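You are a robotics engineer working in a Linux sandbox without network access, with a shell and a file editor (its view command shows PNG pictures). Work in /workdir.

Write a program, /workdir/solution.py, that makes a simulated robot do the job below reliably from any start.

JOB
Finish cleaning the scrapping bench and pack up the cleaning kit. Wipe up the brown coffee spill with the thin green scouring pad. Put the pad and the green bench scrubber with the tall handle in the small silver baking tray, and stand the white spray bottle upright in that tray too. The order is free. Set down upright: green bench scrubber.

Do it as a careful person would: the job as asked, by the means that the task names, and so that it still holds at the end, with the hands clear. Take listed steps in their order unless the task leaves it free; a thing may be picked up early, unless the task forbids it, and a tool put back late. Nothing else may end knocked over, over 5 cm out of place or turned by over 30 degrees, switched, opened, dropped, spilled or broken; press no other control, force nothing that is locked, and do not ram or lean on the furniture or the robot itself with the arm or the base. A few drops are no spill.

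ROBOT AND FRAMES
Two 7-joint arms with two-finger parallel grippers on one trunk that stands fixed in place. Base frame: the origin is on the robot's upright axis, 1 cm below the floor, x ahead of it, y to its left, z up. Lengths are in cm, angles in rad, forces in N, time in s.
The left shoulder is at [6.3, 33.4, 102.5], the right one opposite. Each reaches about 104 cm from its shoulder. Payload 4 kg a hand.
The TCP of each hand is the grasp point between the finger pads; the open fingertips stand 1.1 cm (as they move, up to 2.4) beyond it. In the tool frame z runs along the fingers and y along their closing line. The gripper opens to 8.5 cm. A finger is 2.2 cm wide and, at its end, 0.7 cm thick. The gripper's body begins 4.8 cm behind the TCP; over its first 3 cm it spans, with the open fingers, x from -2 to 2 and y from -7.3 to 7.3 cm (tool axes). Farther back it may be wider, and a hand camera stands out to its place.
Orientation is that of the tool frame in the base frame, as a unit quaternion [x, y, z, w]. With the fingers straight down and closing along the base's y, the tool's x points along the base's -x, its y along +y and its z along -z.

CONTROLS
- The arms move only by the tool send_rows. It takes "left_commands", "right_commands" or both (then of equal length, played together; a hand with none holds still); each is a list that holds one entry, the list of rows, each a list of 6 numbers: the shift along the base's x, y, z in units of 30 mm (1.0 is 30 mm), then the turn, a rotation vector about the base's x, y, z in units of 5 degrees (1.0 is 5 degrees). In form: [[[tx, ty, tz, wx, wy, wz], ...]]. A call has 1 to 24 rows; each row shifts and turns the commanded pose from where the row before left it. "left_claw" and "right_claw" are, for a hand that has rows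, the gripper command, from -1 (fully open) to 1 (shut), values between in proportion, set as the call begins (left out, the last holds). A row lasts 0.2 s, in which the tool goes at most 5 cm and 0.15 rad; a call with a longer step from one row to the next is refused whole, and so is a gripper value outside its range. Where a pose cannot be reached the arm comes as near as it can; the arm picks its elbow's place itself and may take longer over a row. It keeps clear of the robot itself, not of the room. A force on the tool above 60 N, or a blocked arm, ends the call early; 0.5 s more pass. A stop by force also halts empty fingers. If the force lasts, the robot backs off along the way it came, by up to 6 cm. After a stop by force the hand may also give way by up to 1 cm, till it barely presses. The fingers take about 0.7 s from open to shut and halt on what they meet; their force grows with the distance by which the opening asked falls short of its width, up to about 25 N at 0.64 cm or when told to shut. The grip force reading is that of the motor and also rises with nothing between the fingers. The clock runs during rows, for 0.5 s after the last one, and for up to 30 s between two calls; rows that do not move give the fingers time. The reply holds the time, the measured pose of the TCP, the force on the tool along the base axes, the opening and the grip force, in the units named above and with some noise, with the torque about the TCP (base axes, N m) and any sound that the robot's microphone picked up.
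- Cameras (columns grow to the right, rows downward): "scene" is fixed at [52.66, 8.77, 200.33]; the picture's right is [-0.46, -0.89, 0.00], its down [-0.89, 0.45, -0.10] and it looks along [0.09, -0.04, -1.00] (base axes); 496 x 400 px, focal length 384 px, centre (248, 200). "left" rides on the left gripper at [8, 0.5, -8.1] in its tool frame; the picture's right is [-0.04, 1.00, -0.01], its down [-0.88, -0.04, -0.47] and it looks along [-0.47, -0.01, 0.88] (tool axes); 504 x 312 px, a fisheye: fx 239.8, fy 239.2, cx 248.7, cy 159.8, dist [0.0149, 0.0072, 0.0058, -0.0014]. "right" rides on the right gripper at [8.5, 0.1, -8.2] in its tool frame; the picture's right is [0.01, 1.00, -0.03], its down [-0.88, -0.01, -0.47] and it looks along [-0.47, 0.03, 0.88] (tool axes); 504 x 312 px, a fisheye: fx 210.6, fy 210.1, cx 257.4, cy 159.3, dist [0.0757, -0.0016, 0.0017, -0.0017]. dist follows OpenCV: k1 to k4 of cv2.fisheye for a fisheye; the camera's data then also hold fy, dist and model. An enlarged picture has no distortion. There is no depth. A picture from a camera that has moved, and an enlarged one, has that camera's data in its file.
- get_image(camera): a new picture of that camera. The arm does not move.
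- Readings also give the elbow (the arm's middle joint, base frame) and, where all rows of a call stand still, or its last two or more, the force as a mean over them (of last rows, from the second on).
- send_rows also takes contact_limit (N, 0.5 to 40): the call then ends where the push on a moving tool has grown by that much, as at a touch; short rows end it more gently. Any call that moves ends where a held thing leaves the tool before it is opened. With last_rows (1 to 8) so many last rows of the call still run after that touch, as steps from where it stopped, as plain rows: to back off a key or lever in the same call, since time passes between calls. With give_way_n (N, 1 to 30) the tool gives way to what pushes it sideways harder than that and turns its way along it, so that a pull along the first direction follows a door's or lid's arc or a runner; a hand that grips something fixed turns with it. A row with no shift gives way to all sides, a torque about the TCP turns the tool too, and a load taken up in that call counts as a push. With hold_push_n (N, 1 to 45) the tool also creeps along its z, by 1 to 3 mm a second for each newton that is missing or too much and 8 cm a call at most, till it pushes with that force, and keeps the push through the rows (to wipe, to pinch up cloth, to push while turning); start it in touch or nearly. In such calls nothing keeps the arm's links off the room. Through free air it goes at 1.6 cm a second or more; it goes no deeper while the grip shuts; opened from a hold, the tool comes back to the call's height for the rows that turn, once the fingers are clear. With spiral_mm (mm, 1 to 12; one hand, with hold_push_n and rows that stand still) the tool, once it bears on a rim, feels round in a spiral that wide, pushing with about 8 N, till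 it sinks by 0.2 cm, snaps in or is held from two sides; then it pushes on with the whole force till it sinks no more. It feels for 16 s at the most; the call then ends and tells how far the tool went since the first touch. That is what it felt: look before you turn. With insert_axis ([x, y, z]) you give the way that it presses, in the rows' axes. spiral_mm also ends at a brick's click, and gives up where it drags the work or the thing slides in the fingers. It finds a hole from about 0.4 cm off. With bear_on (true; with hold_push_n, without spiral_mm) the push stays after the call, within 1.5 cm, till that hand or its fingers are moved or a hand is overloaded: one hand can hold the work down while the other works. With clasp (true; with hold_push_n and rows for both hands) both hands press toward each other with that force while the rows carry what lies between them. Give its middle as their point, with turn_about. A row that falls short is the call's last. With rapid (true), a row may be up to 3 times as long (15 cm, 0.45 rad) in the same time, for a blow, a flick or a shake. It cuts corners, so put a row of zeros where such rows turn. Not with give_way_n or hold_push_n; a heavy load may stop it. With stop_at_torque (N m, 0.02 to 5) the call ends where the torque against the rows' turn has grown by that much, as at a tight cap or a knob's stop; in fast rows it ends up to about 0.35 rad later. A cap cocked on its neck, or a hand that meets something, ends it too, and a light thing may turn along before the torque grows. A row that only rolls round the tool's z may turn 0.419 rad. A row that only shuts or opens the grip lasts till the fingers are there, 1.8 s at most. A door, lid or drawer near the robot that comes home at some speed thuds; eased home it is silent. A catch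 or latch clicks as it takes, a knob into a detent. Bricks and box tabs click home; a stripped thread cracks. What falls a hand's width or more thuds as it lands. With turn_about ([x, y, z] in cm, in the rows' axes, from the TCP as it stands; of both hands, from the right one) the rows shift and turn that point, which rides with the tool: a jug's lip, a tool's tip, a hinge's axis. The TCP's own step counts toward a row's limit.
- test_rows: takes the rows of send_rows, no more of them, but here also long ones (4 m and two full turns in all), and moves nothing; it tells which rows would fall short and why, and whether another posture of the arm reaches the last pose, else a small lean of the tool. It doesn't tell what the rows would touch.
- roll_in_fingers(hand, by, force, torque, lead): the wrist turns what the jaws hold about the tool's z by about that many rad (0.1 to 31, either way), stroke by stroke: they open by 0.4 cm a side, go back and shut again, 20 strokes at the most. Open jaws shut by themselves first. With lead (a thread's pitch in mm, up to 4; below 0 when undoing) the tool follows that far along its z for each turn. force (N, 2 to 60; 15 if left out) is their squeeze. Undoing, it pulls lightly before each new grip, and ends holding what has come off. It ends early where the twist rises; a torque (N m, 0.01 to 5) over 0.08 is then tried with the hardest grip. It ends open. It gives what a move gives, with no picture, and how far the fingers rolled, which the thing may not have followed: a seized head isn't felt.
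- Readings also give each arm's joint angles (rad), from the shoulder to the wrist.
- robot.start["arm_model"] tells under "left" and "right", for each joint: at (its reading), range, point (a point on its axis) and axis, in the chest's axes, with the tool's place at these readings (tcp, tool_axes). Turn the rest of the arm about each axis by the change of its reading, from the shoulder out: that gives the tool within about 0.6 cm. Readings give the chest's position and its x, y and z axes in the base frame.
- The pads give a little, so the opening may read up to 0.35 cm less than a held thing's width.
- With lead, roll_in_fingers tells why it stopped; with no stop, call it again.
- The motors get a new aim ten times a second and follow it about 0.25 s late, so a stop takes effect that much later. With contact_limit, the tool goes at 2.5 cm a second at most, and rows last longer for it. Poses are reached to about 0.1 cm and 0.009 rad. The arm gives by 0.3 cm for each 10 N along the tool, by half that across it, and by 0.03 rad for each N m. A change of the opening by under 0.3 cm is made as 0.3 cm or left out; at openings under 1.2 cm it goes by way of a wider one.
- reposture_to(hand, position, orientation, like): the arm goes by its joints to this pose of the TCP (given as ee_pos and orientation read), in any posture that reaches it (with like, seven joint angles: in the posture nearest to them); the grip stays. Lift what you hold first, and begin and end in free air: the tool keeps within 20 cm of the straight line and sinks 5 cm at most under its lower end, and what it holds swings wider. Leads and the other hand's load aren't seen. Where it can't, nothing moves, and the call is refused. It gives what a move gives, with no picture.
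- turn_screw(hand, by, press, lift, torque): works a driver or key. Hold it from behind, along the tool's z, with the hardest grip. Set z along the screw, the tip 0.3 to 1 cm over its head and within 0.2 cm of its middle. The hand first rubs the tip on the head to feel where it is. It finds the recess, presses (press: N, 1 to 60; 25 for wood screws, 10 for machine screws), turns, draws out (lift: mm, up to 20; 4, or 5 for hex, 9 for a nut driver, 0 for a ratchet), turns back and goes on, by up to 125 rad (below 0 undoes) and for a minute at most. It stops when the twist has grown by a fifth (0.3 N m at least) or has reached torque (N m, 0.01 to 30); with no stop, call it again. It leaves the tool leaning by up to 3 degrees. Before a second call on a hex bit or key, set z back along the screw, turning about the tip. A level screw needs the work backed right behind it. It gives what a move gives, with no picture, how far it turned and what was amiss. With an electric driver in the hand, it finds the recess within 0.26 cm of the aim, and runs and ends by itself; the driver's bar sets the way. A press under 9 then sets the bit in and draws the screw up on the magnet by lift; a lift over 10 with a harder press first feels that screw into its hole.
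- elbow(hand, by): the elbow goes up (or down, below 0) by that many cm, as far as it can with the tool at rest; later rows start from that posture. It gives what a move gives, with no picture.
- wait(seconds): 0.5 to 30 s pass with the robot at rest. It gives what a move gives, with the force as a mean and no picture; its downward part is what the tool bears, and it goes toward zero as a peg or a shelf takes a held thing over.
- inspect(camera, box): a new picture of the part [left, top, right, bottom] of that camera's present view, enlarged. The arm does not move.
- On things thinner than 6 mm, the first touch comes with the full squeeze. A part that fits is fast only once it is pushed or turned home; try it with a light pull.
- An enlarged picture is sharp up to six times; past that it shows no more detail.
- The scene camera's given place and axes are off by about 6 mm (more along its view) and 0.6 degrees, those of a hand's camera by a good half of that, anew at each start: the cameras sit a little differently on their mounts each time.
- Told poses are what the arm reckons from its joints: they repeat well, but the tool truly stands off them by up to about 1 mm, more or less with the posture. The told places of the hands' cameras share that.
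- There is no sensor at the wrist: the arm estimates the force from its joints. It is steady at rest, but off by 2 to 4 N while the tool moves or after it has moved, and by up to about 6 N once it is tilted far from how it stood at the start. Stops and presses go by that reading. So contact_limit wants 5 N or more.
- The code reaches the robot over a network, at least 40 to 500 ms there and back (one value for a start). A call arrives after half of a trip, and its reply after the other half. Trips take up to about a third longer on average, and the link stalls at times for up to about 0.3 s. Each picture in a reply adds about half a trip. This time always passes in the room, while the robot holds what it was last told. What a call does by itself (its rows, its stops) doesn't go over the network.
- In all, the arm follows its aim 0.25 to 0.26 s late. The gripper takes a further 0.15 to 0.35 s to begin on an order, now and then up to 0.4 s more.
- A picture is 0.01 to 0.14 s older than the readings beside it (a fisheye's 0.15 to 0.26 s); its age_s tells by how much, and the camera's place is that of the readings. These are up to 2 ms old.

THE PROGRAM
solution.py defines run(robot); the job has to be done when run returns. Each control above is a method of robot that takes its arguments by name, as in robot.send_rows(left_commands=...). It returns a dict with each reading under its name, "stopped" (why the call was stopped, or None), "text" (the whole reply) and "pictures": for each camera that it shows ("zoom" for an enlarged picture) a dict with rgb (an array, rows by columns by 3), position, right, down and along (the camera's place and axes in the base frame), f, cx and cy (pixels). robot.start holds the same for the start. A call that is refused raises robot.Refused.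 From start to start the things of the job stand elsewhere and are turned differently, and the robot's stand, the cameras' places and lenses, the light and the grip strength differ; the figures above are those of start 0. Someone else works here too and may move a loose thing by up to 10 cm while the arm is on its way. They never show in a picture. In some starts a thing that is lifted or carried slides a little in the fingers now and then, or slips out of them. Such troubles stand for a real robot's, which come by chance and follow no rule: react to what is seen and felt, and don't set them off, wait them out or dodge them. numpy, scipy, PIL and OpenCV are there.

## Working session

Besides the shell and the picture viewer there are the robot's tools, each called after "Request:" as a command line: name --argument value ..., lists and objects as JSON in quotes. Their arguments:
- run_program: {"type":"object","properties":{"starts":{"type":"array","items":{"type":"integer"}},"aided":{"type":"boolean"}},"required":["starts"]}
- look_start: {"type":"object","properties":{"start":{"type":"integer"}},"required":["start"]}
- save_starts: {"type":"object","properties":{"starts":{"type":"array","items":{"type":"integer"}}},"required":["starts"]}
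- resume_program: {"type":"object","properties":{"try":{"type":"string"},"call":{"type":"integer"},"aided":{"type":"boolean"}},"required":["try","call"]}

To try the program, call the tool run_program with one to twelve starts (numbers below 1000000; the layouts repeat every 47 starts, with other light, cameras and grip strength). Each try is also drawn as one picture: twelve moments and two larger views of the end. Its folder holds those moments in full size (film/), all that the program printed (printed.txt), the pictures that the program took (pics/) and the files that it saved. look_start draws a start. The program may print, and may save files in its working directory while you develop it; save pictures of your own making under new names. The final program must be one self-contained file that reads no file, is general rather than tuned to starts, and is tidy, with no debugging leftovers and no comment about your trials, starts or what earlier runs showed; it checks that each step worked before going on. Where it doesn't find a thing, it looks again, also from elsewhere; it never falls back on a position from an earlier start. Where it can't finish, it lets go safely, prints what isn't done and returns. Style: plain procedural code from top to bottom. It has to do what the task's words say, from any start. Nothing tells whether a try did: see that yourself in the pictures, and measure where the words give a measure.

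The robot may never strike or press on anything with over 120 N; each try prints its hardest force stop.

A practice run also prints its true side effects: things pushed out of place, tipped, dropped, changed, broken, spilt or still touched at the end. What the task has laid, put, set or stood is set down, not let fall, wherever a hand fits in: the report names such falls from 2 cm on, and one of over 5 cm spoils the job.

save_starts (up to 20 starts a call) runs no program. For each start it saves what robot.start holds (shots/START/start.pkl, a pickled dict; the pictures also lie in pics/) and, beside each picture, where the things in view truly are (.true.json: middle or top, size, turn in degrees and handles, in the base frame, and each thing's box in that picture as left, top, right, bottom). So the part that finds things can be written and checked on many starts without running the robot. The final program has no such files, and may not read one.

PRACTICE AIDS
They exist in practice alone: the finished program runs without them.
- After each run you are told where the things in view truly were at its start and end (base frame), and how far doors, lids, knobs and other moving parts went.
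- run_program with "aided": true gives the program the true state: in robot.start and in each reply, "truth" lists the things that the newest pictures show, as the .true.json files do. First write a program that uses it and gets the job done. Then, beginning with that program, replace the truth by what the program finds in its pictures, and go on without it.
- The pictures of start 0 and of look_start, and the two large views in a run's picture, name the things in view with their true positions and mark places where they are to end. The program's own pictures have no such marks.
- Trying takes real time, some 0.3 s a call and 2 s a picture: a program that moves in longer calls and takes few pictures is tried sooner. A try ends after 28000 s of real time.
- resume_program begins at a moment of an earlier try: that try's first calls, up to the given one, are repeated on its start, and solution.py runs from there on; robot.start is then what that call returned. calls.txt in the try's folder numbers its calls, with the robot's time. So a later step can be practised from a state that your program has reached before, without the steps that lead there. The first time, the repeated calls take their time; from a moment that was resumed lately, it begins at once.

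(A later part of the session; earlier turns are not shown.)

```bash
cd /workdir/dev && cat src/00_head.py src/05_shapes.py src/10_geometry.py src/20_arms.py src/25_calls.py src/30_room.py
```

```text
"""Wipe up the spill with the scouring pad, then pack the pad, the scrubber and the bottle into the tray.

The pad is wider than the jaws open. It is slid under the fingertips over the spill and on to the
bench's front edge, pinched there and laid in the tray. The scrubber is carried by its handle and the
bottle by its neck. Lengths are in cm; angles are in degrees, except for joints and rotation vectors.
"""
import time

import cv2
import numpy as np
from scipy import ndimage
from scipy.linalg import block_diag
from scipy.spatial import ConvexHull
from scipy.spatial.transform import Rotation

HANDS = ("left", "right")
CAMERAS = ("scene", "left", "right")
TALL = ("bottle", "scrubber")
OTHER = {"left": "right", "right": "left"}
UP = np.array([0.0, 0.0, 1.0])
GRID = np.stack(np.meshgrid(np.arange(-10.0, 140.0), np.arange(-135.0, 135.0), 0.0, indexing="ij"), -1)[:, :, 0]
RANDOM = np.random.default_rng(0)

OPEN = 8.5
LEAST_ELBOW_BEND = 0.15
ROLL_JOINT_RESERVE = 0.2
BLOCKED = 1000.0
HOVER = 4.0
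STAND_OFF = 13.0
RETREAT = 10.0
CARRYING_HEIGHT = 4.4
ROWS_BETWEEN_LOOKS = 13
# How far, and toward which bearing, the middle of a carry may leave the straight line.
DETOURS = np.array([(0, 0)] + [(far, angle + 3 * far) for far in (9, 19) for angle in range(0, 360, 60)])
LOOKOUT_SIDE = 85
ROUNDS = 28
STROKE = 22.0
SLIDE_STEP = 0.28
PINCH_WIDTH = 3.8
LAYING_WIDTH = 4.0
HANDLE_TOP = np.array([-6.87, 0.0, 19.6])
HANDLE_AXIS = np.array([-0.41, 0.0, 0.91])
CLEAR_WIDTH = 6.0
RAKING_WIDTH = 2.0
RAKING_FORCE = 17.0
# How far from its foot a fallen thing is pressed on.
BELLIES = {"scrubber": 2.0, "bottle": 7.0}
# How much wider and lower the jaws go to get off a thing, try after try.
RELEASES = [(1.6, 0.0), (2.4, 1.0), (OPEN, 1.5)]
# Weights in N: of the things, and of the arm as it bears on its elbow, its wrist and its TCP.
WEIGHTS = {"scrubber": 2.5, "bottle": 8.0}
ARM_WEIGHTS = np.array([19.4, 19.0, 11.4])
SHOULDER_TORQUE = 34.3
HELD_WIDTHS = {"pad": (0.2, 1.4), "scrubber": (1.2, 3.2), "bottle": (1.5, 5.2)}
RUBBING = np.array([(3, 2, 0), (-3, 2, 0), (3, -2, 0), (-3, -2, 0), (3, 0, 0), (-3, 0, 0)])
PAD_THICKNESS = 0.9
PAD_BEHIND_EDGE = 2.2
TRAY_FLOOR = 0.35
TRAY_HEIGHT = 2.0
# Half length and half width of each foot, and of the room inside the tray.
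FEET = {"pad": (7.5, 5.0), "scrubber": (8.5, 4.1), "bottle": (5.4, 2.9), "tray": (15.0, 11.0)}
TRAY_ROOM = np.array([14.3, 10.3])
# Holds on the bottle's neck that keep the fingers under its trigger: the least and the most angle between the
# hand's side and the trigger's, the height, the tool's pitch, how far the TCP stays short of the neck, and a cost.
NECK_HOLDS = [(140, 180, 19.1, 0, 0.25, 0), (140, 180, 19.1, 10, 0.25, 0.5),
              (80, 135, 18.3, 0, 0.95, 3), (95, 135, 18.3, 10, 0.95, 3), (70, 100, 18.2, -8, 0.95, 4),
              (30, 65, 18.0, -16, 0.95, 9), (10, 25, 17.5, -8, 0.95, 7), (0, 10, 17.7, -8, 0.95, 4)]
FALLEN_NECK_HOLDS = [(45 + max(pitch, 0) * 0.7, 140, 18.8, pitch, 0.95, abs(pitch) / 8) for pitch in range(-42, 50, 13)]
# A thing counts as level up to one lean and as fallen from another; the ways in which it may have tipped.
LEVEL = 4.5
FALLEN = 9.0
TIPPINGS = [(92, 0), (-92, 0), (60, 0), (-60, 0), (22, 0), (-22, 0), (0, 20), (0, -20), (0, -90)]
USUAL_BENCH_HEIGHT = 92.0
BENCH_DEPTH = 60.0
PICTURE_AGE = 0.3
SETTLING_TIME = 1.5
# How far off the setup may be at first: each camera's shift and turn on its mount, then the bench's height.
SETUP_SPREAD = np.append(np.repeat([0.7, 0.01, 0.35, 0.006, 0.35, 0.006], 3), 3.0)
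SETUP_DRIFT = np.append(0.03 * SETUP_SPREAD[:18], 0.01)

# Boxes (lowest corner, highest corner) to keep clear of, each in its owner's frame. A thing's frame
# lies under the middle of its foot. The bench's lies on its front edge, with x toward the wall, and so do
# those of the tap and the dishes, at the two ends of the stretch where the work is.
BOXES = {
    "robot": [((-8, -3, 70), (-2, 3, 220)), ((-9, -47, 0), (18, 47, 75)), ((-99, -200, 0), (-26, 200, 220)),
              ((1, 27.5, 70), (11.5, 39, 107.5)), ((1, -39, 70), (11.5, -27.5, 107.5))],
    "bench": [((0, -200, -99), (70, 200, 0)), ((BENCH_DEPTH, -200, 0), (99, 200, 99)), ((51, -200, 29), (99, 200, 99)),
              ((8, -200, 52), (99, 200, 130))],
    "tap": [((22, -200, 0), (99, -31, 130))],
    "dishes": [((3, 25, 0), (99, 200, 10))],
    "tray": [((-15, -11, 0), (-14, 11, 2)), ((14, -11, 0), (15, 11, 2)),
             ((-15, -11, 0), (15, -10, 2)), ((-15, 10, 0), (15, 11, 2))],
    "pad": [((-7.5, -5, 0), (7.5, 5, 0.9))],
    "scrubber": [((-8.5, -4.1, 0), (8.5, 4.1, 4)), ((-4.5, -1.1, 4), (0.3, 1.1, 13)),
                 ((-8, -1.1, 13), (-3, 1.1, 20.5))],
    "bottle": [((-5.25, -2.9, 0), (5.25, 2.9, 15)), ((-5.85, -1.6, 15), (3.9, 1.6, 27))],
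}
CUPBOARD = ((33, -200, 53), (99, 200, 130))

# Balls round the arm: (share of the way along the bone, radius), and (x, y, z, radius) in the tool frame.
UPPER_ARM_BALLS = np.array([(0.4, 5.3), (0.6, 5.3), (0.8, 5.8), (1.0, 7.0)])
FOREARM_BALLS = np.array([(0.22, 6.0), (0.42, 4.8), (0.6, 4.3), (0.8, 5.0), (1.0, 5.7)])
HAND_BALLS = np.array([(0, 0, -25.5, 5.0), (0, 0, -20.5, 4.2), (0, 0, -16, 4.6), (0, 0, -12, 4.3), (0, 0, -8.3, 4.1),
                       (5.8, 2.3, -15.5, 2.9), (5.8, -2.3, -15.5, 2.9), (8.4, 0, -9.3, 2.4), (-4.4, 0, -9.8, 2.5)])

# What the things look like: convex parts of one colour, each wrapped round level sections
# (z, middle x, half length, half width, roundness from 0 for a rectangle to 1 for an ellipse).
PARTS = {
    "pad": [("green", [(0, 0, 7.35, 4.9, 0), (0.85, 0, 7.35, 4.9, 0)])],
    "scrubber": [("lime", [(0, 0, 8.45, 3.95, 0), (0.7, 0, 8.45, 3.95, 0)]),
                 ("white", [(0.9, 0, 7.45, 4.15, 1), (1.8, 0, 6.85, 3.6, 1), (5.7, -0.4, 1.85, 1.05, 1)]),
                 ("lime", [(5.7, -1.25, 1.0, 1.05, 1), (8.8, -2, 1.1, 1.07, 1)]),
                 ("lime", [(8.8, -2, 1.1, 1.07, 1), (19.6, -6.87, 1.1, 1.07, 1), (20.25, -6.35, 0.3, 0.6, 1)])],
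    "bottle": [("white", [(0.3, 0, 5.2, 2.8, 0.8), (9.3, 0, 5.35, 2.9, 0.8), (11.9, 0, 4.6, 2.55, 0.8),
                          (18.4, 0, 1.35, 1.35, 1)]),
               ("teal", [(20.8, 0, 1.6, 1.6, 1), (22.6, 0, 1.6, 1.6, 1)]),
               ("teal", [(20.1, -4.1, 0.28, 0.56, 0), (22, -4.35, 0.33, 0.56, 0)]),
               ("teal", [(22, -4.35, 0.33, 0.56, 0), (24.45, -3.75, 0.36, 0.56, 0)]),
               ("teal", [(25.2, -5.2, 0.58, 0.73, 0), (26.7, -5.2, 0.58, 0.73, 0)]),
               ("white", [(23.9, 1.4, 2.3, 1.2, 0.2), (24.95, -0.45, 3.95, 1.2, 0.2), (26.4, -0.8, 3.6, 1.2, 0.2),
                          (26.85, -1.6, 2.8, 1.1, 0.2)])],
}
# Pairs of a bright and a dark line: round the tray (how far each lies outside its outline, and their height),
# and along the bench's edge (how far each lies behind it).
TRAY_CONTRASTS = [(0.0, 0.4, 1.7), (-0.1, 0.3, 1.7), (-0.1, -0.5, 1.7),
                  (-0.7, -1.1, 0.5), (-0.6, -1.0, 0.5), (-0.2, 0.2, 0.5)]
EDGE_CONTRASTS = np.array([(0.25, -0.25), (0.25, 0.75), (0.9, 1.45)])
ALONG_EDGE = np.arange(-60.0, 61.0, 2.0)
# Hue, the spread allowed round it, and the saturations at which a colour begins and is full.
COLOURS = {"green": (130, 30, 0.08, 0.35), "lime": (84, 20, 0.2, 0.6), "teal": (185, 24, 0.12, 0.5),
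           "brown": (25, 30, 0.3, 0.6)}

# ---------------------------------------------------------------- geometry

def turn(axes, degrees):
    """The rotation matrix, or a stack of them, for one angle about each of the named axes."""
    degrees = np.atleast_1d(degrees)
    matrices = Rotation.from_euler(axes, degrees.reshape(-1, len(axes)), degrees=True).as_matrix()
    return matrices.reshape(degrees.shape[:-1] + (3, 3))


def frame(position=(0, 0, 0), rotation=np.eye(3)):
    """One 4x4 pose, or a stack of them."""
    position, rotation = np.asarray(position, float), np.asarray(rotation, float)
    pose = np.zeros(np.broadcast_shapes(position.shape[:-1], rotation.shape[:-2]) + (4, 4))
    pose[..., :3, :3], pose[..., :3, 3], pose[..., 3, 3] = rotation, position, 1.0
    return pose


def shifted(pose, by):
    return frame(pose[..., :3, 3] + np.asarray(by, float), pose[..., :3, :3])


def at_height(pose, height):
    return shifted(pose, (height - pose[..., 2:3, 3]) * UP)


def backed(tool, distance):
    return shifted(tool, -distance * tool[..., :3, 2])


def placed(pose, points):
    """Points given in the frame of each pose, in the base frame."""
    return np.asarray(points, float) @ np.swapaxes(pose[..., :3, :3], -1, -2) + pose[..., None, :3, 3]


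def heading(degrees):
    angle = np.radians(degrees)
    return np.stack([np.cos(angle), np.sin(angle), 0 * angle], -1)


def bearing(vector):
    return np.degrees(np.arctan2(vector[..., 1], vector[..., 0]))


def wrap(degrees, period=360.0):
    return (degrees + period / 2) % period - period / 2


def length(vector):
    return np.linalg.norm(vector, axis=-1)


def turn_between(first, second):
    """Rotation vectors, in base axes, that lead from the first poses to the second."""
    change = second[..., :3, :3] @ np.swapaxes(first[..., :3, :3], -1, -2)
    return Rotation.from_matrix(change.reshape(-1, 3, 3)).as_rotvec().reshape(change.shape[:-1])


def apart(first, second):
    """How unlike two poses are: their distance, and 1 cm for each 0.1 rad of turn."""
    return length(first[..., :3, 3] - second[..., :3, 3]) + 10 * length(turn_between(first, second))


def lean(pose):
    return np.degrees(np.arccos(np.clip(pose[2, 2], -1, 1)))


def between(first, second, steps):
    """Evenly spaced poses after the first, up to and with the second."""
    first, second = np.broadcast_arrays(first, second)
    share = np.arange(1, steps + 1)[:, None] / steps
    turns = turn_between(first, second)[..., None, :] * share
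    rotation = Rotation.from_rotvec(turns.reshape(-1, 3)).as_matrix().reshape(turns.shape + (3,))
    start, end = first[..., None, :3, 3], second[..., None, :3, 3]
    return frame(start + share * (end - start), rotation @ first[..., None, :3, :3])


def combinations(*choices):
    """Every combination of the choices, as one flat array for each."""
    return [values.ravel() for values in np.meshgrid(*choices, indexing="ij")]


def aim(azimuth, pitch, roll=0.0):
    """Tool axes: fingers toward azimuth, pitch below level, camera on top at no roll."""
    angles = np.stack(np.broadcast_arrays(azimuth, np.add(pitch, 90.0), np.add(roll, 180.0)), -1)
    return turn("ZYZ", angles)

# ---------------------------------------------------------------- arm kinematics

def read_arm(start, hand):
    """The joints of one arm, in the base frame."""
    model = start["arm_model"][hand]
    chest = frame(start["chest position"], Rotation.from_matrix(np.transpose(start["chest axes"])).as_matrix())
    axes = np.array(model["axis"]) @ chest[:3, :3].T
    arm = {"at": np.array(model["at"]), "range": np.array(model["range"]), "torque": SHOULDER_TORQUE,
           "points": placed(chest, model["point"]), "axes": axes / length(axes)[:, None],
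           "tool": chest @ frame(model["tcp"], Rotation.from_matrix(np.transpose(model["tool_axes"])).as_matrix())}
    points, axes, tool = chain(arm, np.zeros(7))
    arm.update(shoulder=points[1], signs=np.sign(axes.sum(1)), straight=tool[:3, :3],
               bones=np.diff([points[1, 2], points[3, 2], points[5, 2], tool[2, 3]]))
    return arm


def chain(arm, joints):
    """Joint places, joint axes and tool pose for each set of joint angles."""
    rotation = np.broadcast_to(np.eye(3), joints.shape[:-1] + (3, 3))
    shift = np.zeros(joints.shape[:-1] + (3,))
    points, axes = [], []
    for index, (point, axis) in enumerate(zip(arm["points"], arm["axes"])):
        points.append(rotation @ point + shift)
        axes.append(rotation @ axis)
        angle = (joints[..., index] - arm["at"][index])[..., None, None]
        cross = np.cross(np.eye(3), axis)
        rotation = rotation @ (np.eye(3) + np.sin(angle) * cross + (1 - np.cos(angle)) * (cross @ cross))
        shift = points[-1] - rotation @ point
    return np.stack(points, -2), np.stack(axes, -2), frame(shift, rotation) @ arm["tool"]


def settle(arm, joints, goal, rounds):
    """The least joint motion toward the goal poses, and the miss that remains."""
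    for count in range(rounds + 1):
        points, axes, tool = chain(arm, joints)
        twist = np.cross(tool[..., :3, :3], goal[..., :3, :3], axis=-2).sum(-1) / 2
        error = np.concatenate([(goal[..., :3, 3] - tool[..., :3, 3]) / 100, twist], -1)
        if count == rounds:
            return joints, 100 * length(error)
        effect = np.concatenate([np.cross(axes, tool[..., None, :3, 3] - points) / 100, axes], -1)
        square = np.swapaxes(effect, -1, -2) @ effect + 2e-5 * np.eye(6)
        step = (effect @ np.linalg.solve(square, error[..., None]))[..., 0]
        joints = joints + step / np.maximum(1.0, np.abs(step).max(-1, keepdims=True) / 0.5)


def slack(arm, joints, miss):
    """How far the joints are from their ends; below zero where the pose is out of reach."""
    room = np.minimum(joints - arm["range"][:, 0], arm["range"][:, 1] - joints)
    room[..., 3] = np.minimum(room[..., 3], joints[..., 3] - LEAST_ELBOW_BEND)
    room[..., ::2] -= ROLL_JOINT_RESERVE
    return np.where(miss < 0.3, room.min(-1), -1.0)


def spare_torque(arm, joints, weight):
    """How many N m the shoulder's motor has left with this weight in the hand."""
    points, axes, tool = chain(arm, joints)
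    levers = np.stack([points[..., 3, :], points[..., 5, :], tool[..., :3, 3]], -1) - arm["shoulder"][:, None]
    moment = np.cross(levers @ (ARM_WEIGHTS + (0, 0, weight)), UP) / 100
    return arm["torque"] - np.abs((moment * axes[..., 1, :]).sum(-1))


def posture(arm, goals, swivel=0.0):
    """Joint angles and slack for a stack of poses, the elbow swivelled from its highest place."""
    upper, fore, hand = arm["bones"]
    reach = goals[:, :3, 3] - hand * goals[:, :3, 2] - arm["shoulder"]
    span = length(reach)
    bend = np.arccos(np.clip((span ** 2 - upper ** 2 - fore ** 2) / (2 * upper * fore), -0.95, 0.99))
    tilt = np.arccos(reach[:, 2] / span) - np.arctan2(fore * np.sin(bend), upper + fore * np.cos(bend))
    shoulder = (Rotation.from_rotvec(reach * (np.radians(swivel) / span)[:, None])
                * Rotation.from_euler("ZY", np.column_stack([np.radians(bearing(reach)), tilt])))
    forearm = (shoulder * Rotation.from_rotvec(bend[:, None] * [0, 1, 0])).as_matrix()
    wrist = np.swapaxes(forearm, 1, 2) @ goals[:, :3, :3] @ arm["straight"].T
    triples = []
    for m in (shoulder.as_matrix(), wrist):
        one, other = (np.column_stack([np.arctan2(sign * m[:, 1, 2], sign * m[:, 0, 2]),
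                                       sign * np.arccos(np.clip(m[:, 2, 2], -1, 1)),
                                       np.arctan2(sign * m[:, 2, 1], -sign * m[:, 2, 0])]) for sign in (1, -1))
        triples.append(np.where((length(one) < length(other))[:, None], one, other))
    joints, miss = settle(arm, np.column_stack([triples[0], bend, triples[1]]) * arm["signs"], goals, 5)
    return joints, slack(arm, joints, miss)


def track(arm, joints, paths):
    """The joint angles that rows along each path lead to, and their slack."""
    trail, slacks = [], []
    for index in range(paths.shape[1]):
        joints, miss = settle(arm, joints, paths[:, index], 3)
        trail.append(joints)
        slacks.append(slack(arm, joints, miss))
    return np.stack(trail, 1), np.stack(slacks, 1)


# ---------------------------------------------------------------- readings and straight moves

def tool_now(world, hand):
    readings = world["readings"]
    return frame(readings[hand + "_ee_pos"], Rotation.from_quat(readings[hand + "_orientation"]).as_matrix())


def joints_now(world, hand):
    return np.array(world["readings"][hand + "_joint angles"])


def opening(world, hand):
    return float(np.clip(world["readings"][hand + "_width"], 0.0, OPEN))


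def require(condition, trouble):
    if not condition:
        raise RuntimeError(trouble)


def follow(robot, world, hand, path, width=None, **options):
    """Send one row for each pose of the path; tells whether all of them ran."""
    poses = np.concatenate([[tool_now(world, hand)], path])
    rows = np.hstack([np.diff(poses[:, :3, 3], axis=0) / 3, np.degrees(turn_between(poses[:-1], poses[1:])) / 5])
    if width is not None:
        options[hand + "_claw"] = float(1 - 2 * width / OPEN)
    for first in range(0, len(rows), 24):
        world["readings"] = robot.send_rows(**{hand + "_commands": [rows[first:first + 24].tolist()]}, **options)
        if world["readings"]["stopped"]:
            return False
    return True


def steps(first, second, step=2.0):
    """The poses of the rows that lead straight from one pose to another, so many cm a row."""
    rows = max(length(second[:3, 3] - first[:3, 3]) / step, length(turn_between(first, second)) / 0.08, 1)
    return between(first, second, int(np.ceil(rows)))


def move(robot, world, hand, goal, step=2.0, **options):
    """Go straight to a pose; tells whether nothing stopped the hand."""
    return follow(robot, world, hand, steps(tool_now(world, hand), goal, step), **options)


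def set_jaws(robot, world, hand, width):
    if abs(opening(world, hand) - width) > 0.25:
        follow(robot, world, hand, [tool_now(world, hand)], width)
    return opening(world, hand)


# ---------------------------------------------------------------- keeping clear

def fingertip(width):
    """How far the fingertips stand beyond the TCP at an opening."""
    return np.sqrt(5.7 ** 2 - (width / 2 - 0.47) ** 2) - 3.25


def balls(arm, joints, width):
    """Centres and radii of the balls that wrap an arm and its hand."""
    points, _, tool = chain(arm, joints)
    shoulder, elbow, wrist = (points[..., None, index, :] for index in (1, 3, 5))
    tip = fingertip(width)
    finger = np.array([(0, width / 2 + 0.7, tip - 1.0, 1.25), (0, width / 2 + 0.7, tip - 2.8, 1.3),
                       (0, width / 2 + 1.7, tip - 4.4, 1.8), (0, 4.7 + width / 15, -6.0 - width / 6, 1.9)])
    hand = np.vstack([HAND_BALLS, finger, finger * (1, -1, 1, 1)])
    centres = [shoulder + UPPER_ARM_BALLS[:, :1] * (elbow - shoulder), elbow + FOREARM_BALLS[:, :1] * (wrist - elbow),
               placed(tool, hand[:, :3])]
    return np.concatenate(centres, -2), np.concatenate([UPPER_ARM_BALLS[:, 1], FOREARM_BALLS[:, 1], hand[:, 3]])


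def balls_now(world, hand):
    return balls(world["arms"][hand], joints_now(world, hand), opening(world, hand))


def unease(gap, wanted):
    """A cost that grows as a gap falls short of the wanted one and is prohibitive at a touch."""
    return 10 * np.maximum(1 - gap / wanted, 0) ** 3 + np.where(gap < 0.25, BLOCKED * (1.25 - gap), 0)


def box_gaps(world, name, points):
    """For each of the boxes of a thing or a piece of furniture, how far outside of it the points are."""
    inverse = np.linalg.inv(world["poses"][name]).astype(np.float32)
    local = inverse[:3, :3] @ points.reshape(-1, 3).T.astype(np.float32) + inverse[:3, 3:]
    gaps = []
    for low, high in np.array(BOXES[name], np.float32)[..., None]:
        outside = np.maximum(low - local, local - high)
        gaps.append(np.sqrt((np.maximum(outside, 0) ** 2).sum(0)) + np.minimum(outside.max(0), 0))
    return np.reshape(gaps, (len(gaps), *points.shape[:-1]))


def crowding(world, hand, centres, radii, spared=(), wanted=5.0):
    """The cost of how near each set of balls comes to the room, the things and the other arm at its lookout."""
    other, centres, radii = OTHER[hand], np.float32(centres), np.float32(radii)
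    others, other_radii = map(np.float32, balls(world["arms"][other], world["lookouts"][other], OPEN))
    flat = centres.reshape(-1, 3).T
    squares = (others ** 2).sum(1)[:, None] - 2 * others @ flat + (flat ** 2).sum(0)
    distance = (np.sqrt(np.abs(squares)) - other_radii[:, None]).min(0).reshape(centres.shape[:-1])
    cost = unease((distance - radii).min(-1) - 3.0, wanted).astype(float)
    for name in sorted(set(world["poses"]) - set(spared)):
        cost += unease((box_gaps(world, name, centres) - radii).min(-1), wanted).sum(0)
    return cost


def strain(least_slack):
    return 10 * np.maximum(1 - least_slack / 0.4, 0) ** 2 + BLOCKED * (least_slack < 0.03)


def stance(world, hand, tools, width, spared=()):
    """The best joint angles for each tool pose, and their cost."""
    arm = world["arms"][hand]
    joints, costs = np.zeros((len(tools), 7)), np.full(len(tools), 2 * BLOCKED)
    todo = length(backed(tools, arm["bones"][2])[:, :3, 3] - arm["shoulder"]) < arm["bones"][:2].sum()
    for swivel in (0, 35, -35):
        todo &= costs > 3
        if todo.any():
            tried, room = posture(arm, tools[todo], swivel)
            cost = strain(room) + crowding(world, hand, *balls(arm, tried, width), spared) + abs(swivel) / 35
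            joints[todo] = np.where((cost < costs[todo])[:, None], tried, joints[todo])
            costs[todo] = np.minimum(cost, costs[todo])
    return joints, costs


def along(world, hand, joints, paths, width, spared=()):
    """The joint angles and the cost at each pose of each path, setting out from the given joint angles."""
    arm = world["arms"][hand]
    trail, room = track(arm, joints, paths)
    return trail, strain(room) + crowding(world, hand, *balls(arm, trail, width), spared)


def cheapest(costs, count):
    """The indices of so many of the lowest costs, without the blocked ones."""
    order = np.argsort(costs)[:count]
    return order[costs[order] < BLOCKED]


def chance(world, count):
    """Random costs that give other choices their turn after troubles in a row."""
    return RANDOM.uniform(0, 15 * np.clip(world["troubles"] - 1, 0, 5), count)


def worsening(costs):
    """By how much the costs along each way exceed what they have to be, coming from its two ends."""
    onward, backward = (np.minimum.accumulate(costs[..., ::way], axis=-1)[..., ::way] for way in (1, -1))
    return costs - np.maximum(onward, backward)


def improve(cost_of, guesses, spread, rounds, keep):
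    """Random search: the best few guesses are varied less and less. Gives guesses and costs, best first."""
    costs = cost_of(guesses)
    for scale in np.geomspace(1.0, 0.1, rounds):
        parents = np.resize(np.argsort(costs)[:keep], len(guesses))
        guesses, costs = guesses[parents], costs[parents]
        varied = guesses + scale * np.asarray(spread) * RANDOM.standard_normal(guesses.shape)
        varied_costs = cost_of(varied)
        better = varied_costs < costs
        guesses[better], costs[better] = varied[better], varied_costs[better]
    order = np.argsort(costs)
    return guesses[order], costs[order]
```

```bash
cd /workdir/dev && cat src/40_travel.py src/50_cameras.py src/55_things.py
```

```text
# ---------------------------------------------------------------- travel through free air

def route_costs(world, hand, routes, count):
    """The cost at so many points of each leg of each route of joint angles, closest together at the leg's ends.

    The elbow is best kept above the shoulder, and what the hand carries low and over the bench.
    """
    arm, load = world["arms"][hand], world["load"]
    share = np.sin(np.linspace(0, np.pi / 2, count))[:, None] ** 2
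    joints = (routes[:, :-1, None] + share * np.diff(routes, axis=1)[:, :, None]).reshape(len(routes), -1, 7)
    (centres, radii), costs = balls(arm, joints, opening(world, hand)), strain(slack(arm, joints, 0.0)) / 3
    costs += 15 * np.maximum(np.abs(joints[..., 1]) - 1.25, 0)
    if load.get("hand") != hand:
        return costs + crowding(world, hand, centres, radii, wanted=9.0)
    skin = placed(chain(arm, joints)[2] @ np.linalg.inv(load["grip"]), world["models"][load["name"]]["skin"][:8])
    depth, _, height = np.moveaxis(placed(np.linalg.inv(world["poses"]["bench"]), skin.mean(-2)), -1, 0)
    costs += np.interp(depth, (-20, 0, 7), (5, 3, 0)) + np.interp(height, (14, 44), (0, 3))
    centres, radii = np.concatenate([centres, skin], -2), np.append(radii, np.zeros(8))
    return costs + crowding(world, hand, centres, radii, [load["name"]], wanted=7.0)


def joint_route(world, hand, goal):
    """Joint angles to pass on a clear way to the goal angles."""
    start = joints_now(world, hand)

    def through(vias):
        return np.concatenate([np.tile(start, (len(vias), 1, 1)), vias, np.tile(goal, (len(vias), 1, 1))], 1)

    def cost_of(vias):
        costs, legs = route_costs(world, hand, through(vias), 20), length(np.diff(through(vias), axis=1))
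        return 2 * costs.mean(1) + worsening(costs).max(1) + legs.sum(1)

    if worsening(route_costs(world, hand, np.array([[start, goal]]), 150)).max() < 1.0:
        return [goal]
    straight = np.tile(start + np.array([[1 / 3], [2 / 3]]) * (goal - start), (32, 1, 1))
    for spread in (0.25, 0.35, 0.5, 0.8):
        vias, _ = improve(cost_of, straight, spread, rounds=22, keep=3)
        if worsening(route_costs(world, hand, through(vias[:1]), 100)).max() < 16 * spread:
            return [*vias[0], goal]
    raise RuntimeError(f"no clear way for the {hand} arm")


def travel(robot, world, hand, goal):
    """Go by the joints, in legs on which the tool keeps near the straight line; off the route, a new one is found."""
    arm, start = world["arms"][hand], joints_now(world, hand)
    if np.abs(goal - start).max() < 0.2 and apart(chain(arm, goal)[2], tool_now(world, hand)) < 0.6:
        return
    route = joint_route(world, hand, goal)
    for _ in range(40):
        start = joints_now(world, hand)
        tools = chain(arm, np.linspace(start, route[0], 12))[2]
        way = tools[:, :3, 3]
        if length(way - np.linspace(way[0], way[-1], 12)).max() > 14 or way[:, 2].min() < way[[0, -1], 2].min() - 3:
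            route.insert(0, (start + route[0]) / 2)
            continue
        try:
            world["readings"] = robot.reposture_to(
                hand=hand, position=way[-1].tolist(), like=route[0].tolist(),
                orientation=Rotation.from_matrix(tools[-1, :3, :3]).as_quat().tolist())
        except robot.Refused:
            if np.abs(route[0] - start).max() > 0.3:
                route.insert(0, (start + route[0]) / 2)
                continue
            follow(robot, world, hand, tools[1:], contact_limit=15)
        require(not world["readings"]["stopped"], f"the {hand} arm was stopped: {world['readings']['stopped']}")
        astray = np.abs(route.pop(0) - joints_now(world, hand)).max() > 0.12
        if not route:
            return
        if astray:
            route = joint_route(world, hand, goal)
    raise RuntimeError(f"the {hand} arm does not get through")


def lookout(world, hand, target, side):
    """Joint angles near the shoulder, swung out so far to the side, from which the hand's camera sees the target."""
    arm = world["arms"][hand]
    swing, out, height = combinations(np.arange(-60, 131, 10), (22, 29, 36), (22, 28, 34))
    around = bearing(target - arm["shoulder"]) + np.sign(arm["shoulder"][1]) * swing
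    wrist = arm["shoulder"] + out[:, None] * heading(around) + height[:, None] * UP
    sight = target - wrist
    rotation = aim(bearing(sight), np.degrees(np.arcsin(-sight[:, 2] / length(sight))) - 10)
    joints, room = posture(arm, frame(wrist + arm["bones"][2] * rotation[:, :, 2], rotation))
    centres, radii = balls(arm, joints, OPEN)
    watched = target + np.column_stack(combinations((-25, -12, 0, 12), np.arange(-36, 37, 12), -8))
    if "tray" in world["poses"]:
        on_tray = np.column_stack(combinations((-15, -5, 5, 15), (-11, 0, 11), (0, 15)))
        watched = np.vstack([watched, placed(world["poses"]["tray"], on_tray)])
    rays, centres_seen = watched - world["scene"]["position"], centres - world["scene"]["position"]
    off_ray = length(np.cross(centres_seen[:, :, None], rays / length(rays)[:, None]))
    shading = (off_ray < radii[:, None]).any(1).mean(1)
    cost = crowding(world, hand, centres, radii, wanted=10.0) + strain(room) + 12 * shading
    return joints[np.argmin(cost + ((swing - side) / 40) ** 2 - (height + out) / 20)]


def lift_fingers(robot, world):
    """Take the fingertips off the pad, if they are on it."""
    hand, world["pressing"] = world["pressing"], None
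    if hand:
        move(robot, world, hand, shifted(tool_now(world, hand), HOVER * UP), step=1.0)


def park(robot, world, hand):
    lift_fingers(robot, world)
    travel(robot, world, hand, world["lookouts"][hand])


def reach_out(robot, world, hand, joints):
    """Bring one arm to work; the other waits at its lookout."""
    park(robot, world, OTHER[hand])
    world["working"] = hand
    travel(robot, world, hand, joints)


def stand_back(robot, world, side=None):
    """Bring both arms to their lookouts: to new ones, if told how far out to the side."""
    for hand in (world["working"], OTHER[world["working"]]):
        if side is not None:
            world["lookouts"][hand] = lookout(world, hand, world["middle"], side)
        park(robot, world, hand)
        set_jaws(robot, world, hand, max(opening(world, hand), CLEAR_WIDTH))


# ---------------------------------------------------------------- cameras

def grey_of(picture):
    """The colour that the steel of the bench has in a camera."""
    lit = picture["rgb"][picture["rgb"].min(-1) > 45].astype(np.float32)
    return np.median(lit / lit.mean(1, keepdims=True), axis=0) * np.median(lit.mean(1))


def make_view(world, camera, picture):
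    """A picture as maps of how much each pixel has of each colour."""
    grey = world["greys"].setdefault(camera, grey_of(picture))
    rgb = cv2.GaussianBlur(picture["rgb"].astype(np.float32) / grey, (0, 0), 0.6)
    hue, saturation, value = cv2.split(cv2.cvtColor(rgb, cv2.COLOR_RGB2HSV))
    maps = {colour: np.clip((spread - np.abs(wrap(hue - middle))) / 6, 0, 1) * np.clip(value / 0.15 - 1.5, 0, 1)
            * np.clip((saturation - faint) / (full - faint), 0, 1)
            for colour, (middle, spread, faint, full) in COLOURS.items()}
    _, green, blue = cv2.split(rgb)
    maps["tint"] = 2 * (blue - green) / (green + 0.3)
    maps["white"] = np.maximum(2 * np.log(blue.clip(0.1) / 0.7) + 2 * maps["tint"], 1.4 * maps["teal"])
    maps["light"] = np.log(rgb.mean(-1) + 0.5)
    axes = Rotation.from_matrix(np.column_stack([picture["right"], picture["down"], picture["along"]])).as_matrix()
    return {"camera": CAMERAS.index(camera), "told": frame(picture["position"], axes), "lens": picture, "maps": maps}


def take_views(robot, world, cameras=CAMERAS):
    time.sleep(PICTURE_AGE)
    return [make_view(world, camera, robot.get_image(camera=camera)["pictures"][camera]) for camera in cameras]


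def eye_of(view, setup):
    """A camera's pose. The setup holds each camera's shift and turn on its mount, then the bench's height."""
    shift, twist = setup[:18].reshape(3, 2, 3)[view["camera"]]
    return view["told"] @ frame(shift, Rotation.from_rotvec(twist).as_matrix())


def sample(view, eye, image, points):
    """The values of an image where the view shows the points; NaN outside of it."""
    lens = view["lens"]
    x, y, z = np.moveaxis((points - eye[:3, 3]) @ eye[:3, :3], -1, 0)
    radius = np.hypot(x, y) + 1e-9
    angle = np.arctan2(radius, z)
    if lens.get("model") == "fisheye":
        scale = angle * np.polyval([*lens["dist"][::-1], 1.0], angle ** 2) / radius
    else:
        scale = np.tan(angle) / radius
    scale = np.where(angle < 1.05, scale, 1e6)
    pixels = [lens["cy"] + lens.get("fy", lens["f"]) * scale * y - 0.5, lens["cx"] + lens["f"] * scale * x - 0.5]
    return ndimage.map_coordinates(image, pixels, order=1, cval=np.nan)


def in_scene(world, points):
    """Which of the points lie within the scene camera's picture."""
    scene = world["scene"]
    x, y, z = ((points - scene["position"]) @ scene[axis] for axis in ("right", "down", "along"))
    return np.maximum(np.abs(x) / scene["cx"], np.abs(y) / scene["cy"]) * scene["f"] < z


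def hidden(world, eye, points, poses):
    """Which of the points lie behind an arm, or behind a thing at one of these poses."""
    sight = points - eye[:3, 3]
    behind = np.zeros(len(points), bool)
    for hand in HANDS:
        centres, radii = balls_now(world, hand)
        centres = centres - eye[:3, 3]
        nearest = np.clip(sight @ centres.T / length(sight)[:, None], 0, length(sight)[:, None])
        behind |= ((length(centres) ** 2 - nearest ** 2 < radii ** 2) & (length(centres) > radii + 1)).any(1)
    for name in set(poses) & set(world["models"]):
        inverse = np.linalg.inv(poses[name])
        for planes in world["models"][name]["planes"]:
            rate = sight @ inverse[:3, :3].T @ planes[:, :3].T + 1e-12
            share = -(planes @ inverse @ eye[:, 3] + 0.1) / rate
            behind |= np.where(rate < 0, share, 0).max(1, initial=0) < np.where(rate > 0, share, 1).min(1, initial=1)
    return behind


def in_sight(world, view, points):
    eye = eye_of(view, world["setup"])
    things = {name: pose for name, pose in world["poses"].items() if name != "tray"}
    return ~np.isnan(sample(view, eye, view["maps"]["light"], points)) & ~hidden(world, eye, points, things)


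# ---------------------------------------------------------------- finding the things

def spread_out(points, count):
    """So many of the points, as far apart as they can be."""
    chosen = points[:1]
    while len(chosen) < count:
        chosen = np.vstack([chosen, points[length(points[:, None] - chosen).min(1).argmax()]])
    return chosen


def build_model(parts):
    """Points along a thing's edges with the two faces that meet there, and the planes that bound its parts."""
    circle = heading(np.arange(9, 360, 18))[:, :2]
    model = {key: [] for key in ("points", "faces", "colours", "probes", "probe colours")}
    planes = []
    for colour, sections in parts:
        rings = [[(x + half_x * u, half_y * v, z) for u, v in np.sign(circle) * np.abs(circle) ** power]
                 for z, x, half_x, half_y, power in sections]
        hull = ConvexHull(np.unique(np.concatenate(rings), axis=0))
        planes.append(np.unique(hull.equations.round(4), axis=0))
        points = []
        for (face, corner), neighbour in np.ndenumerate(hull.neighbors):
            normals = hull.equations[[face, neighbour], :3]
            if face < neighbour and normals[0] @ normals[1] < 0.9999:
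                first, second = hull.points[np.delete(hull.simplices[face], corner)]
                count = int(length(second - first) / 0.7) + 1
                points += list(np.linspace(first, second, 2 * count + 1)[1::2])
                model["faces"] += [normals] * count
        probes = 0.85 * spread_out(np.array(points), 48 // len(parts)) + 0.15 * hull.points.mean(0)
        model["points"] += points
        model["colours"] += [colour] * len(points)
        model["probes"] += list(probes)
        model["probe colours"] += [colour] * len(probes)
    model = {key: np.array(values) for key, values in model.items()}
    return {**model, "planes": planes, "skin": spread_out(model["points"], 45)}


def build_models():
    """The models of the things, and the planes that bound what else may hide them: the tray's walls, the cupboard."""
    def bounds(boxes):
        return {"planes": [np.column_stack([np.vstack([-np.eye(3), np.eye(3)]), np.append(low, np.negative(high))])
                           for low, high in boxes]}

    things = {name: build_model(parts) for name, parts in PARTS.items()}
    return {**things, "tray": bounds(BOXES["tray"]), "bench": bounds([CUPBOARD])}


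def outline_misses(world, name, pose, view, eye, span):
    """Points of a thing's outline in a view, their normals, how far out its colour ends, and how sharply."""
    model = world["models"][name]
    points, faces = placed(pose, model["points"]), model["faces"] @ pose[:3, :3].T
    facing = (faces * (points - eye[:3, 3])[:, None]).sum(-1)
    shown = facing[:, 0] * facing[:, 1] < 0
    shown[shown] = ~hidden(world, eye, points[shown], {**world["poses"], name: pose})
    points, colours = points[shown], model["colours"][shown]
    normals = (np.abs(facing[shown, ::-1, None]) * faces[shown]).sum(1)
    normals /= length(normals)[:, None]
    step = np.maximum(0.5 * length(points - eye[:3, 3]) / view["lens"]["f"], span / 14)[:, None]
    offsets = step * np.arange(-17, 18)
    profiles = np.zeros(offsets.shape)
    for colour in set(colours):
        own = colours == colour
        profiles[own] = sample(view, eye, view["maps"][colour],
                               points[own, None] + offsets[own, :, None] * normals[own, None])
    drops, offsets = np.nan_to_num(profiles[:, :-6] - profiles[:, 6:]), offsets[:, 3:-3]
    best = np.argmax(drops * (1 - (offsets / (span + 2 * step)) ** 2).clip(0), axis=1)[:, None]
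    weights = drops.clip(1e-3) ** 3 * (np.abs(np.arange(29) - best) <= 3)
    misses = (weights * offsets).sum(1) / weights.sum(1)
    sharpness = np.clip(np.take_along_axis(drops, best, 1)[:, 0] / 0.3 - 0.3, 0, 1)
    inside = ~np.isnan(profiles[:, 17])
    return points[inside], normals[inside], misses[inside], sharpness[inside]


def fit(world, name, pose, views, rest):
    """Draw a thing's outline onto the edges of its colours; the cameras' mounts give way as well.

    With rest, the thing keeps its lean and stands that high over the bench. A pinched pad keeps to its plane.
    """
    setup, trust = world["setup"].copy(), np.linalg.inv(world["doubt"])
    stiffness = np.diag([0.3, 0.3, 0.3, 50, 50, 10] if rest is None else [0.1, 0.1, 0.1, 1e9, 1e9, 5])
    if name == world["load"].get("name") == "pad":
        axes = block_diag(pose[:3, :3], pose[:3, :3])
        stiffness = axes @ np.diag([0.3, 0.3, 1e5, 1e7, 1e7, 10]) @ axes.T
    for span in (2.0, 1.6, 1.2, 0.9, 0.6, 0.5, 0.4):
        information = block_diag(stiffness, trust)
        pull = np.concatenate([np.zeros(6), trust @ (world["setup"] - setup)])
        if rest is not None:
            row = np.eye(25)[2] - np.eye(25)[24]
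            information += 400 * np.outer(row, row)
            pull += 400 * row * (setup[18] + rest - pose[2, 3])
        matched, shown = 0.0, 0
        for view in views:
            eye = eye_of(view, setup)
            points, normals, misses, sharpness = outline_misses(world, name, pose, view, eye, span)
            rows, first = np.zeros((len(points), 25)), 6 + 6 * view["camera"]
            rows[:, :6] = np.hstack([normals, np.cross(points - pose[:3, 3], normals)])
            rows[:, first:first + 3] = -normals @ eye[:3, :3]
            rows[:, first + 3:first + 6] = -np.cross(points - eye[:3, 3], normals) @ eye[:3, :3]
            agreement = sharpness / (1 + (misses / (0.6 * span)) ** 2)
            pixel = length(points - eye[:3, 3]) / view["lens"]["f"]
            weights = agreement / (0.15 + pixel) ** 2
            swelling = weights * pixel  # blur makes a whole outline look a pixel wider or narrower
            weighted = rows.T * weights - np.outer(swelling @ rows, swelling) / (swelling @ pixel + 1)
            information += weighted @ rows
            pull += weighted @ misses
            matched, shown = matched + agreement.sum(), shown + len(points)
        doubt = np.linalg.inv(information)
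        change = doubt @ pull
        pose = frame(pose[:3, 3] + change[:3], Rotation.from_rotvec(change[3:6]).as_matrix() @ pose[:3, :3])
        setup += change[6:]
    return {"pose": pose, "match": matched / (shown + 15), "evidence": matched - 0.3 * shown,
            "setup": setup, "doubt": doubt[6:, 6:]}


def on_bench(world, spots, rest=0.0):
    """Level poses from spots, which are rows of x, y and yaw."""
    spots = np.asarray(spots, float)
    return frame(spots * (1, 1, 0) + (world["setup"][18] + rest) * UP, turn("z", spots[..., 2:]))


def spot_of(pose):
    return np.stack([pose[..., 0, 3], pose[..., 1, 3], bearing(pose[..., :3, 0])], -1)


def from_above(world, view, image, height):
    """An image as it falls on the grid, at a height over the bench."""
    return sample(view, eye_of(view, world["setup"]), image, GRID + (world["setup"][18] + height) * UP)


def gathered(fields, offsets):
    """For each cell of the grid, the mean of the fields at their offsets from it."""
    return sum(np.roll(field, -offset[:2], (0, 1))
               for field, offset in zip(fields, np.round(offsets).astype(int))) / len(offsets)


def best_spots(world, scores, yaws, count):
    """The spots on the bench and within reach at which scores by yaw and grid cell peak."""
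    allowed = np.min([length(GRID - arm["shoulder"] * (1, 1, 0)) for arm in world["arms"].values()], axis=0) < 115
    if "bench" in world["poses"]:
        allowed &= np.abs(placed(np.linalg.inv(world["poses"]["bench"]), GRID)[..., 0] - 28) < 31
    peaks = np.argwhere((scores == ndimage.maximum_filter(scores, 5, mode="wrap")) & allowed)
    index, row, column = peaks[np.argsort(-scores[tuple(peaks.T)])[:count]].T
    return GRID[row, column] + yaws[index, None] * UP


def likely_poses(world, name, views, tipping=(0, 0)):
    """The poses at which a thing, tipped so far about its x and y, best meets all its colours."""
    model, yaws, scores = world["models"][name], np.arange(0, 360, 12), 1.0
    skin = model["skin"] @ turn("xy", tipping).T
    resting = frame(-np.append(skin.mean(0)[:2], skin[:, 2].min()), turn("xy", tipping))
    for colour in np.unique(model["probe colours"]):
        probes, fields = placed(resting, model["probes"][model["probe colours"] == colour]), {}
        for height in np.unique(probes[:, 2].round()):
            field = sum(np.nan_to_num(from_above(world, view, view["maps"][colour], height)) for view in views)
            fields[height] = cv2.GaussianBlur(field, (0, 0), 0.6) - 0.8 * cv2.GaussianBlur(field, (0, 0), 6)
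        fields = [fields[height] for height in probes[:, 2].round()]
        scores = scores * np.clip([gathered(fields, probes @ turn("z", yaw).T) for yaw in yaws], 0, None)
    spots = best_spots(world, scores, yaws, 6)
    return on_bench(world, [*spots, spots[0] + 180 * UP]) @ resting
```

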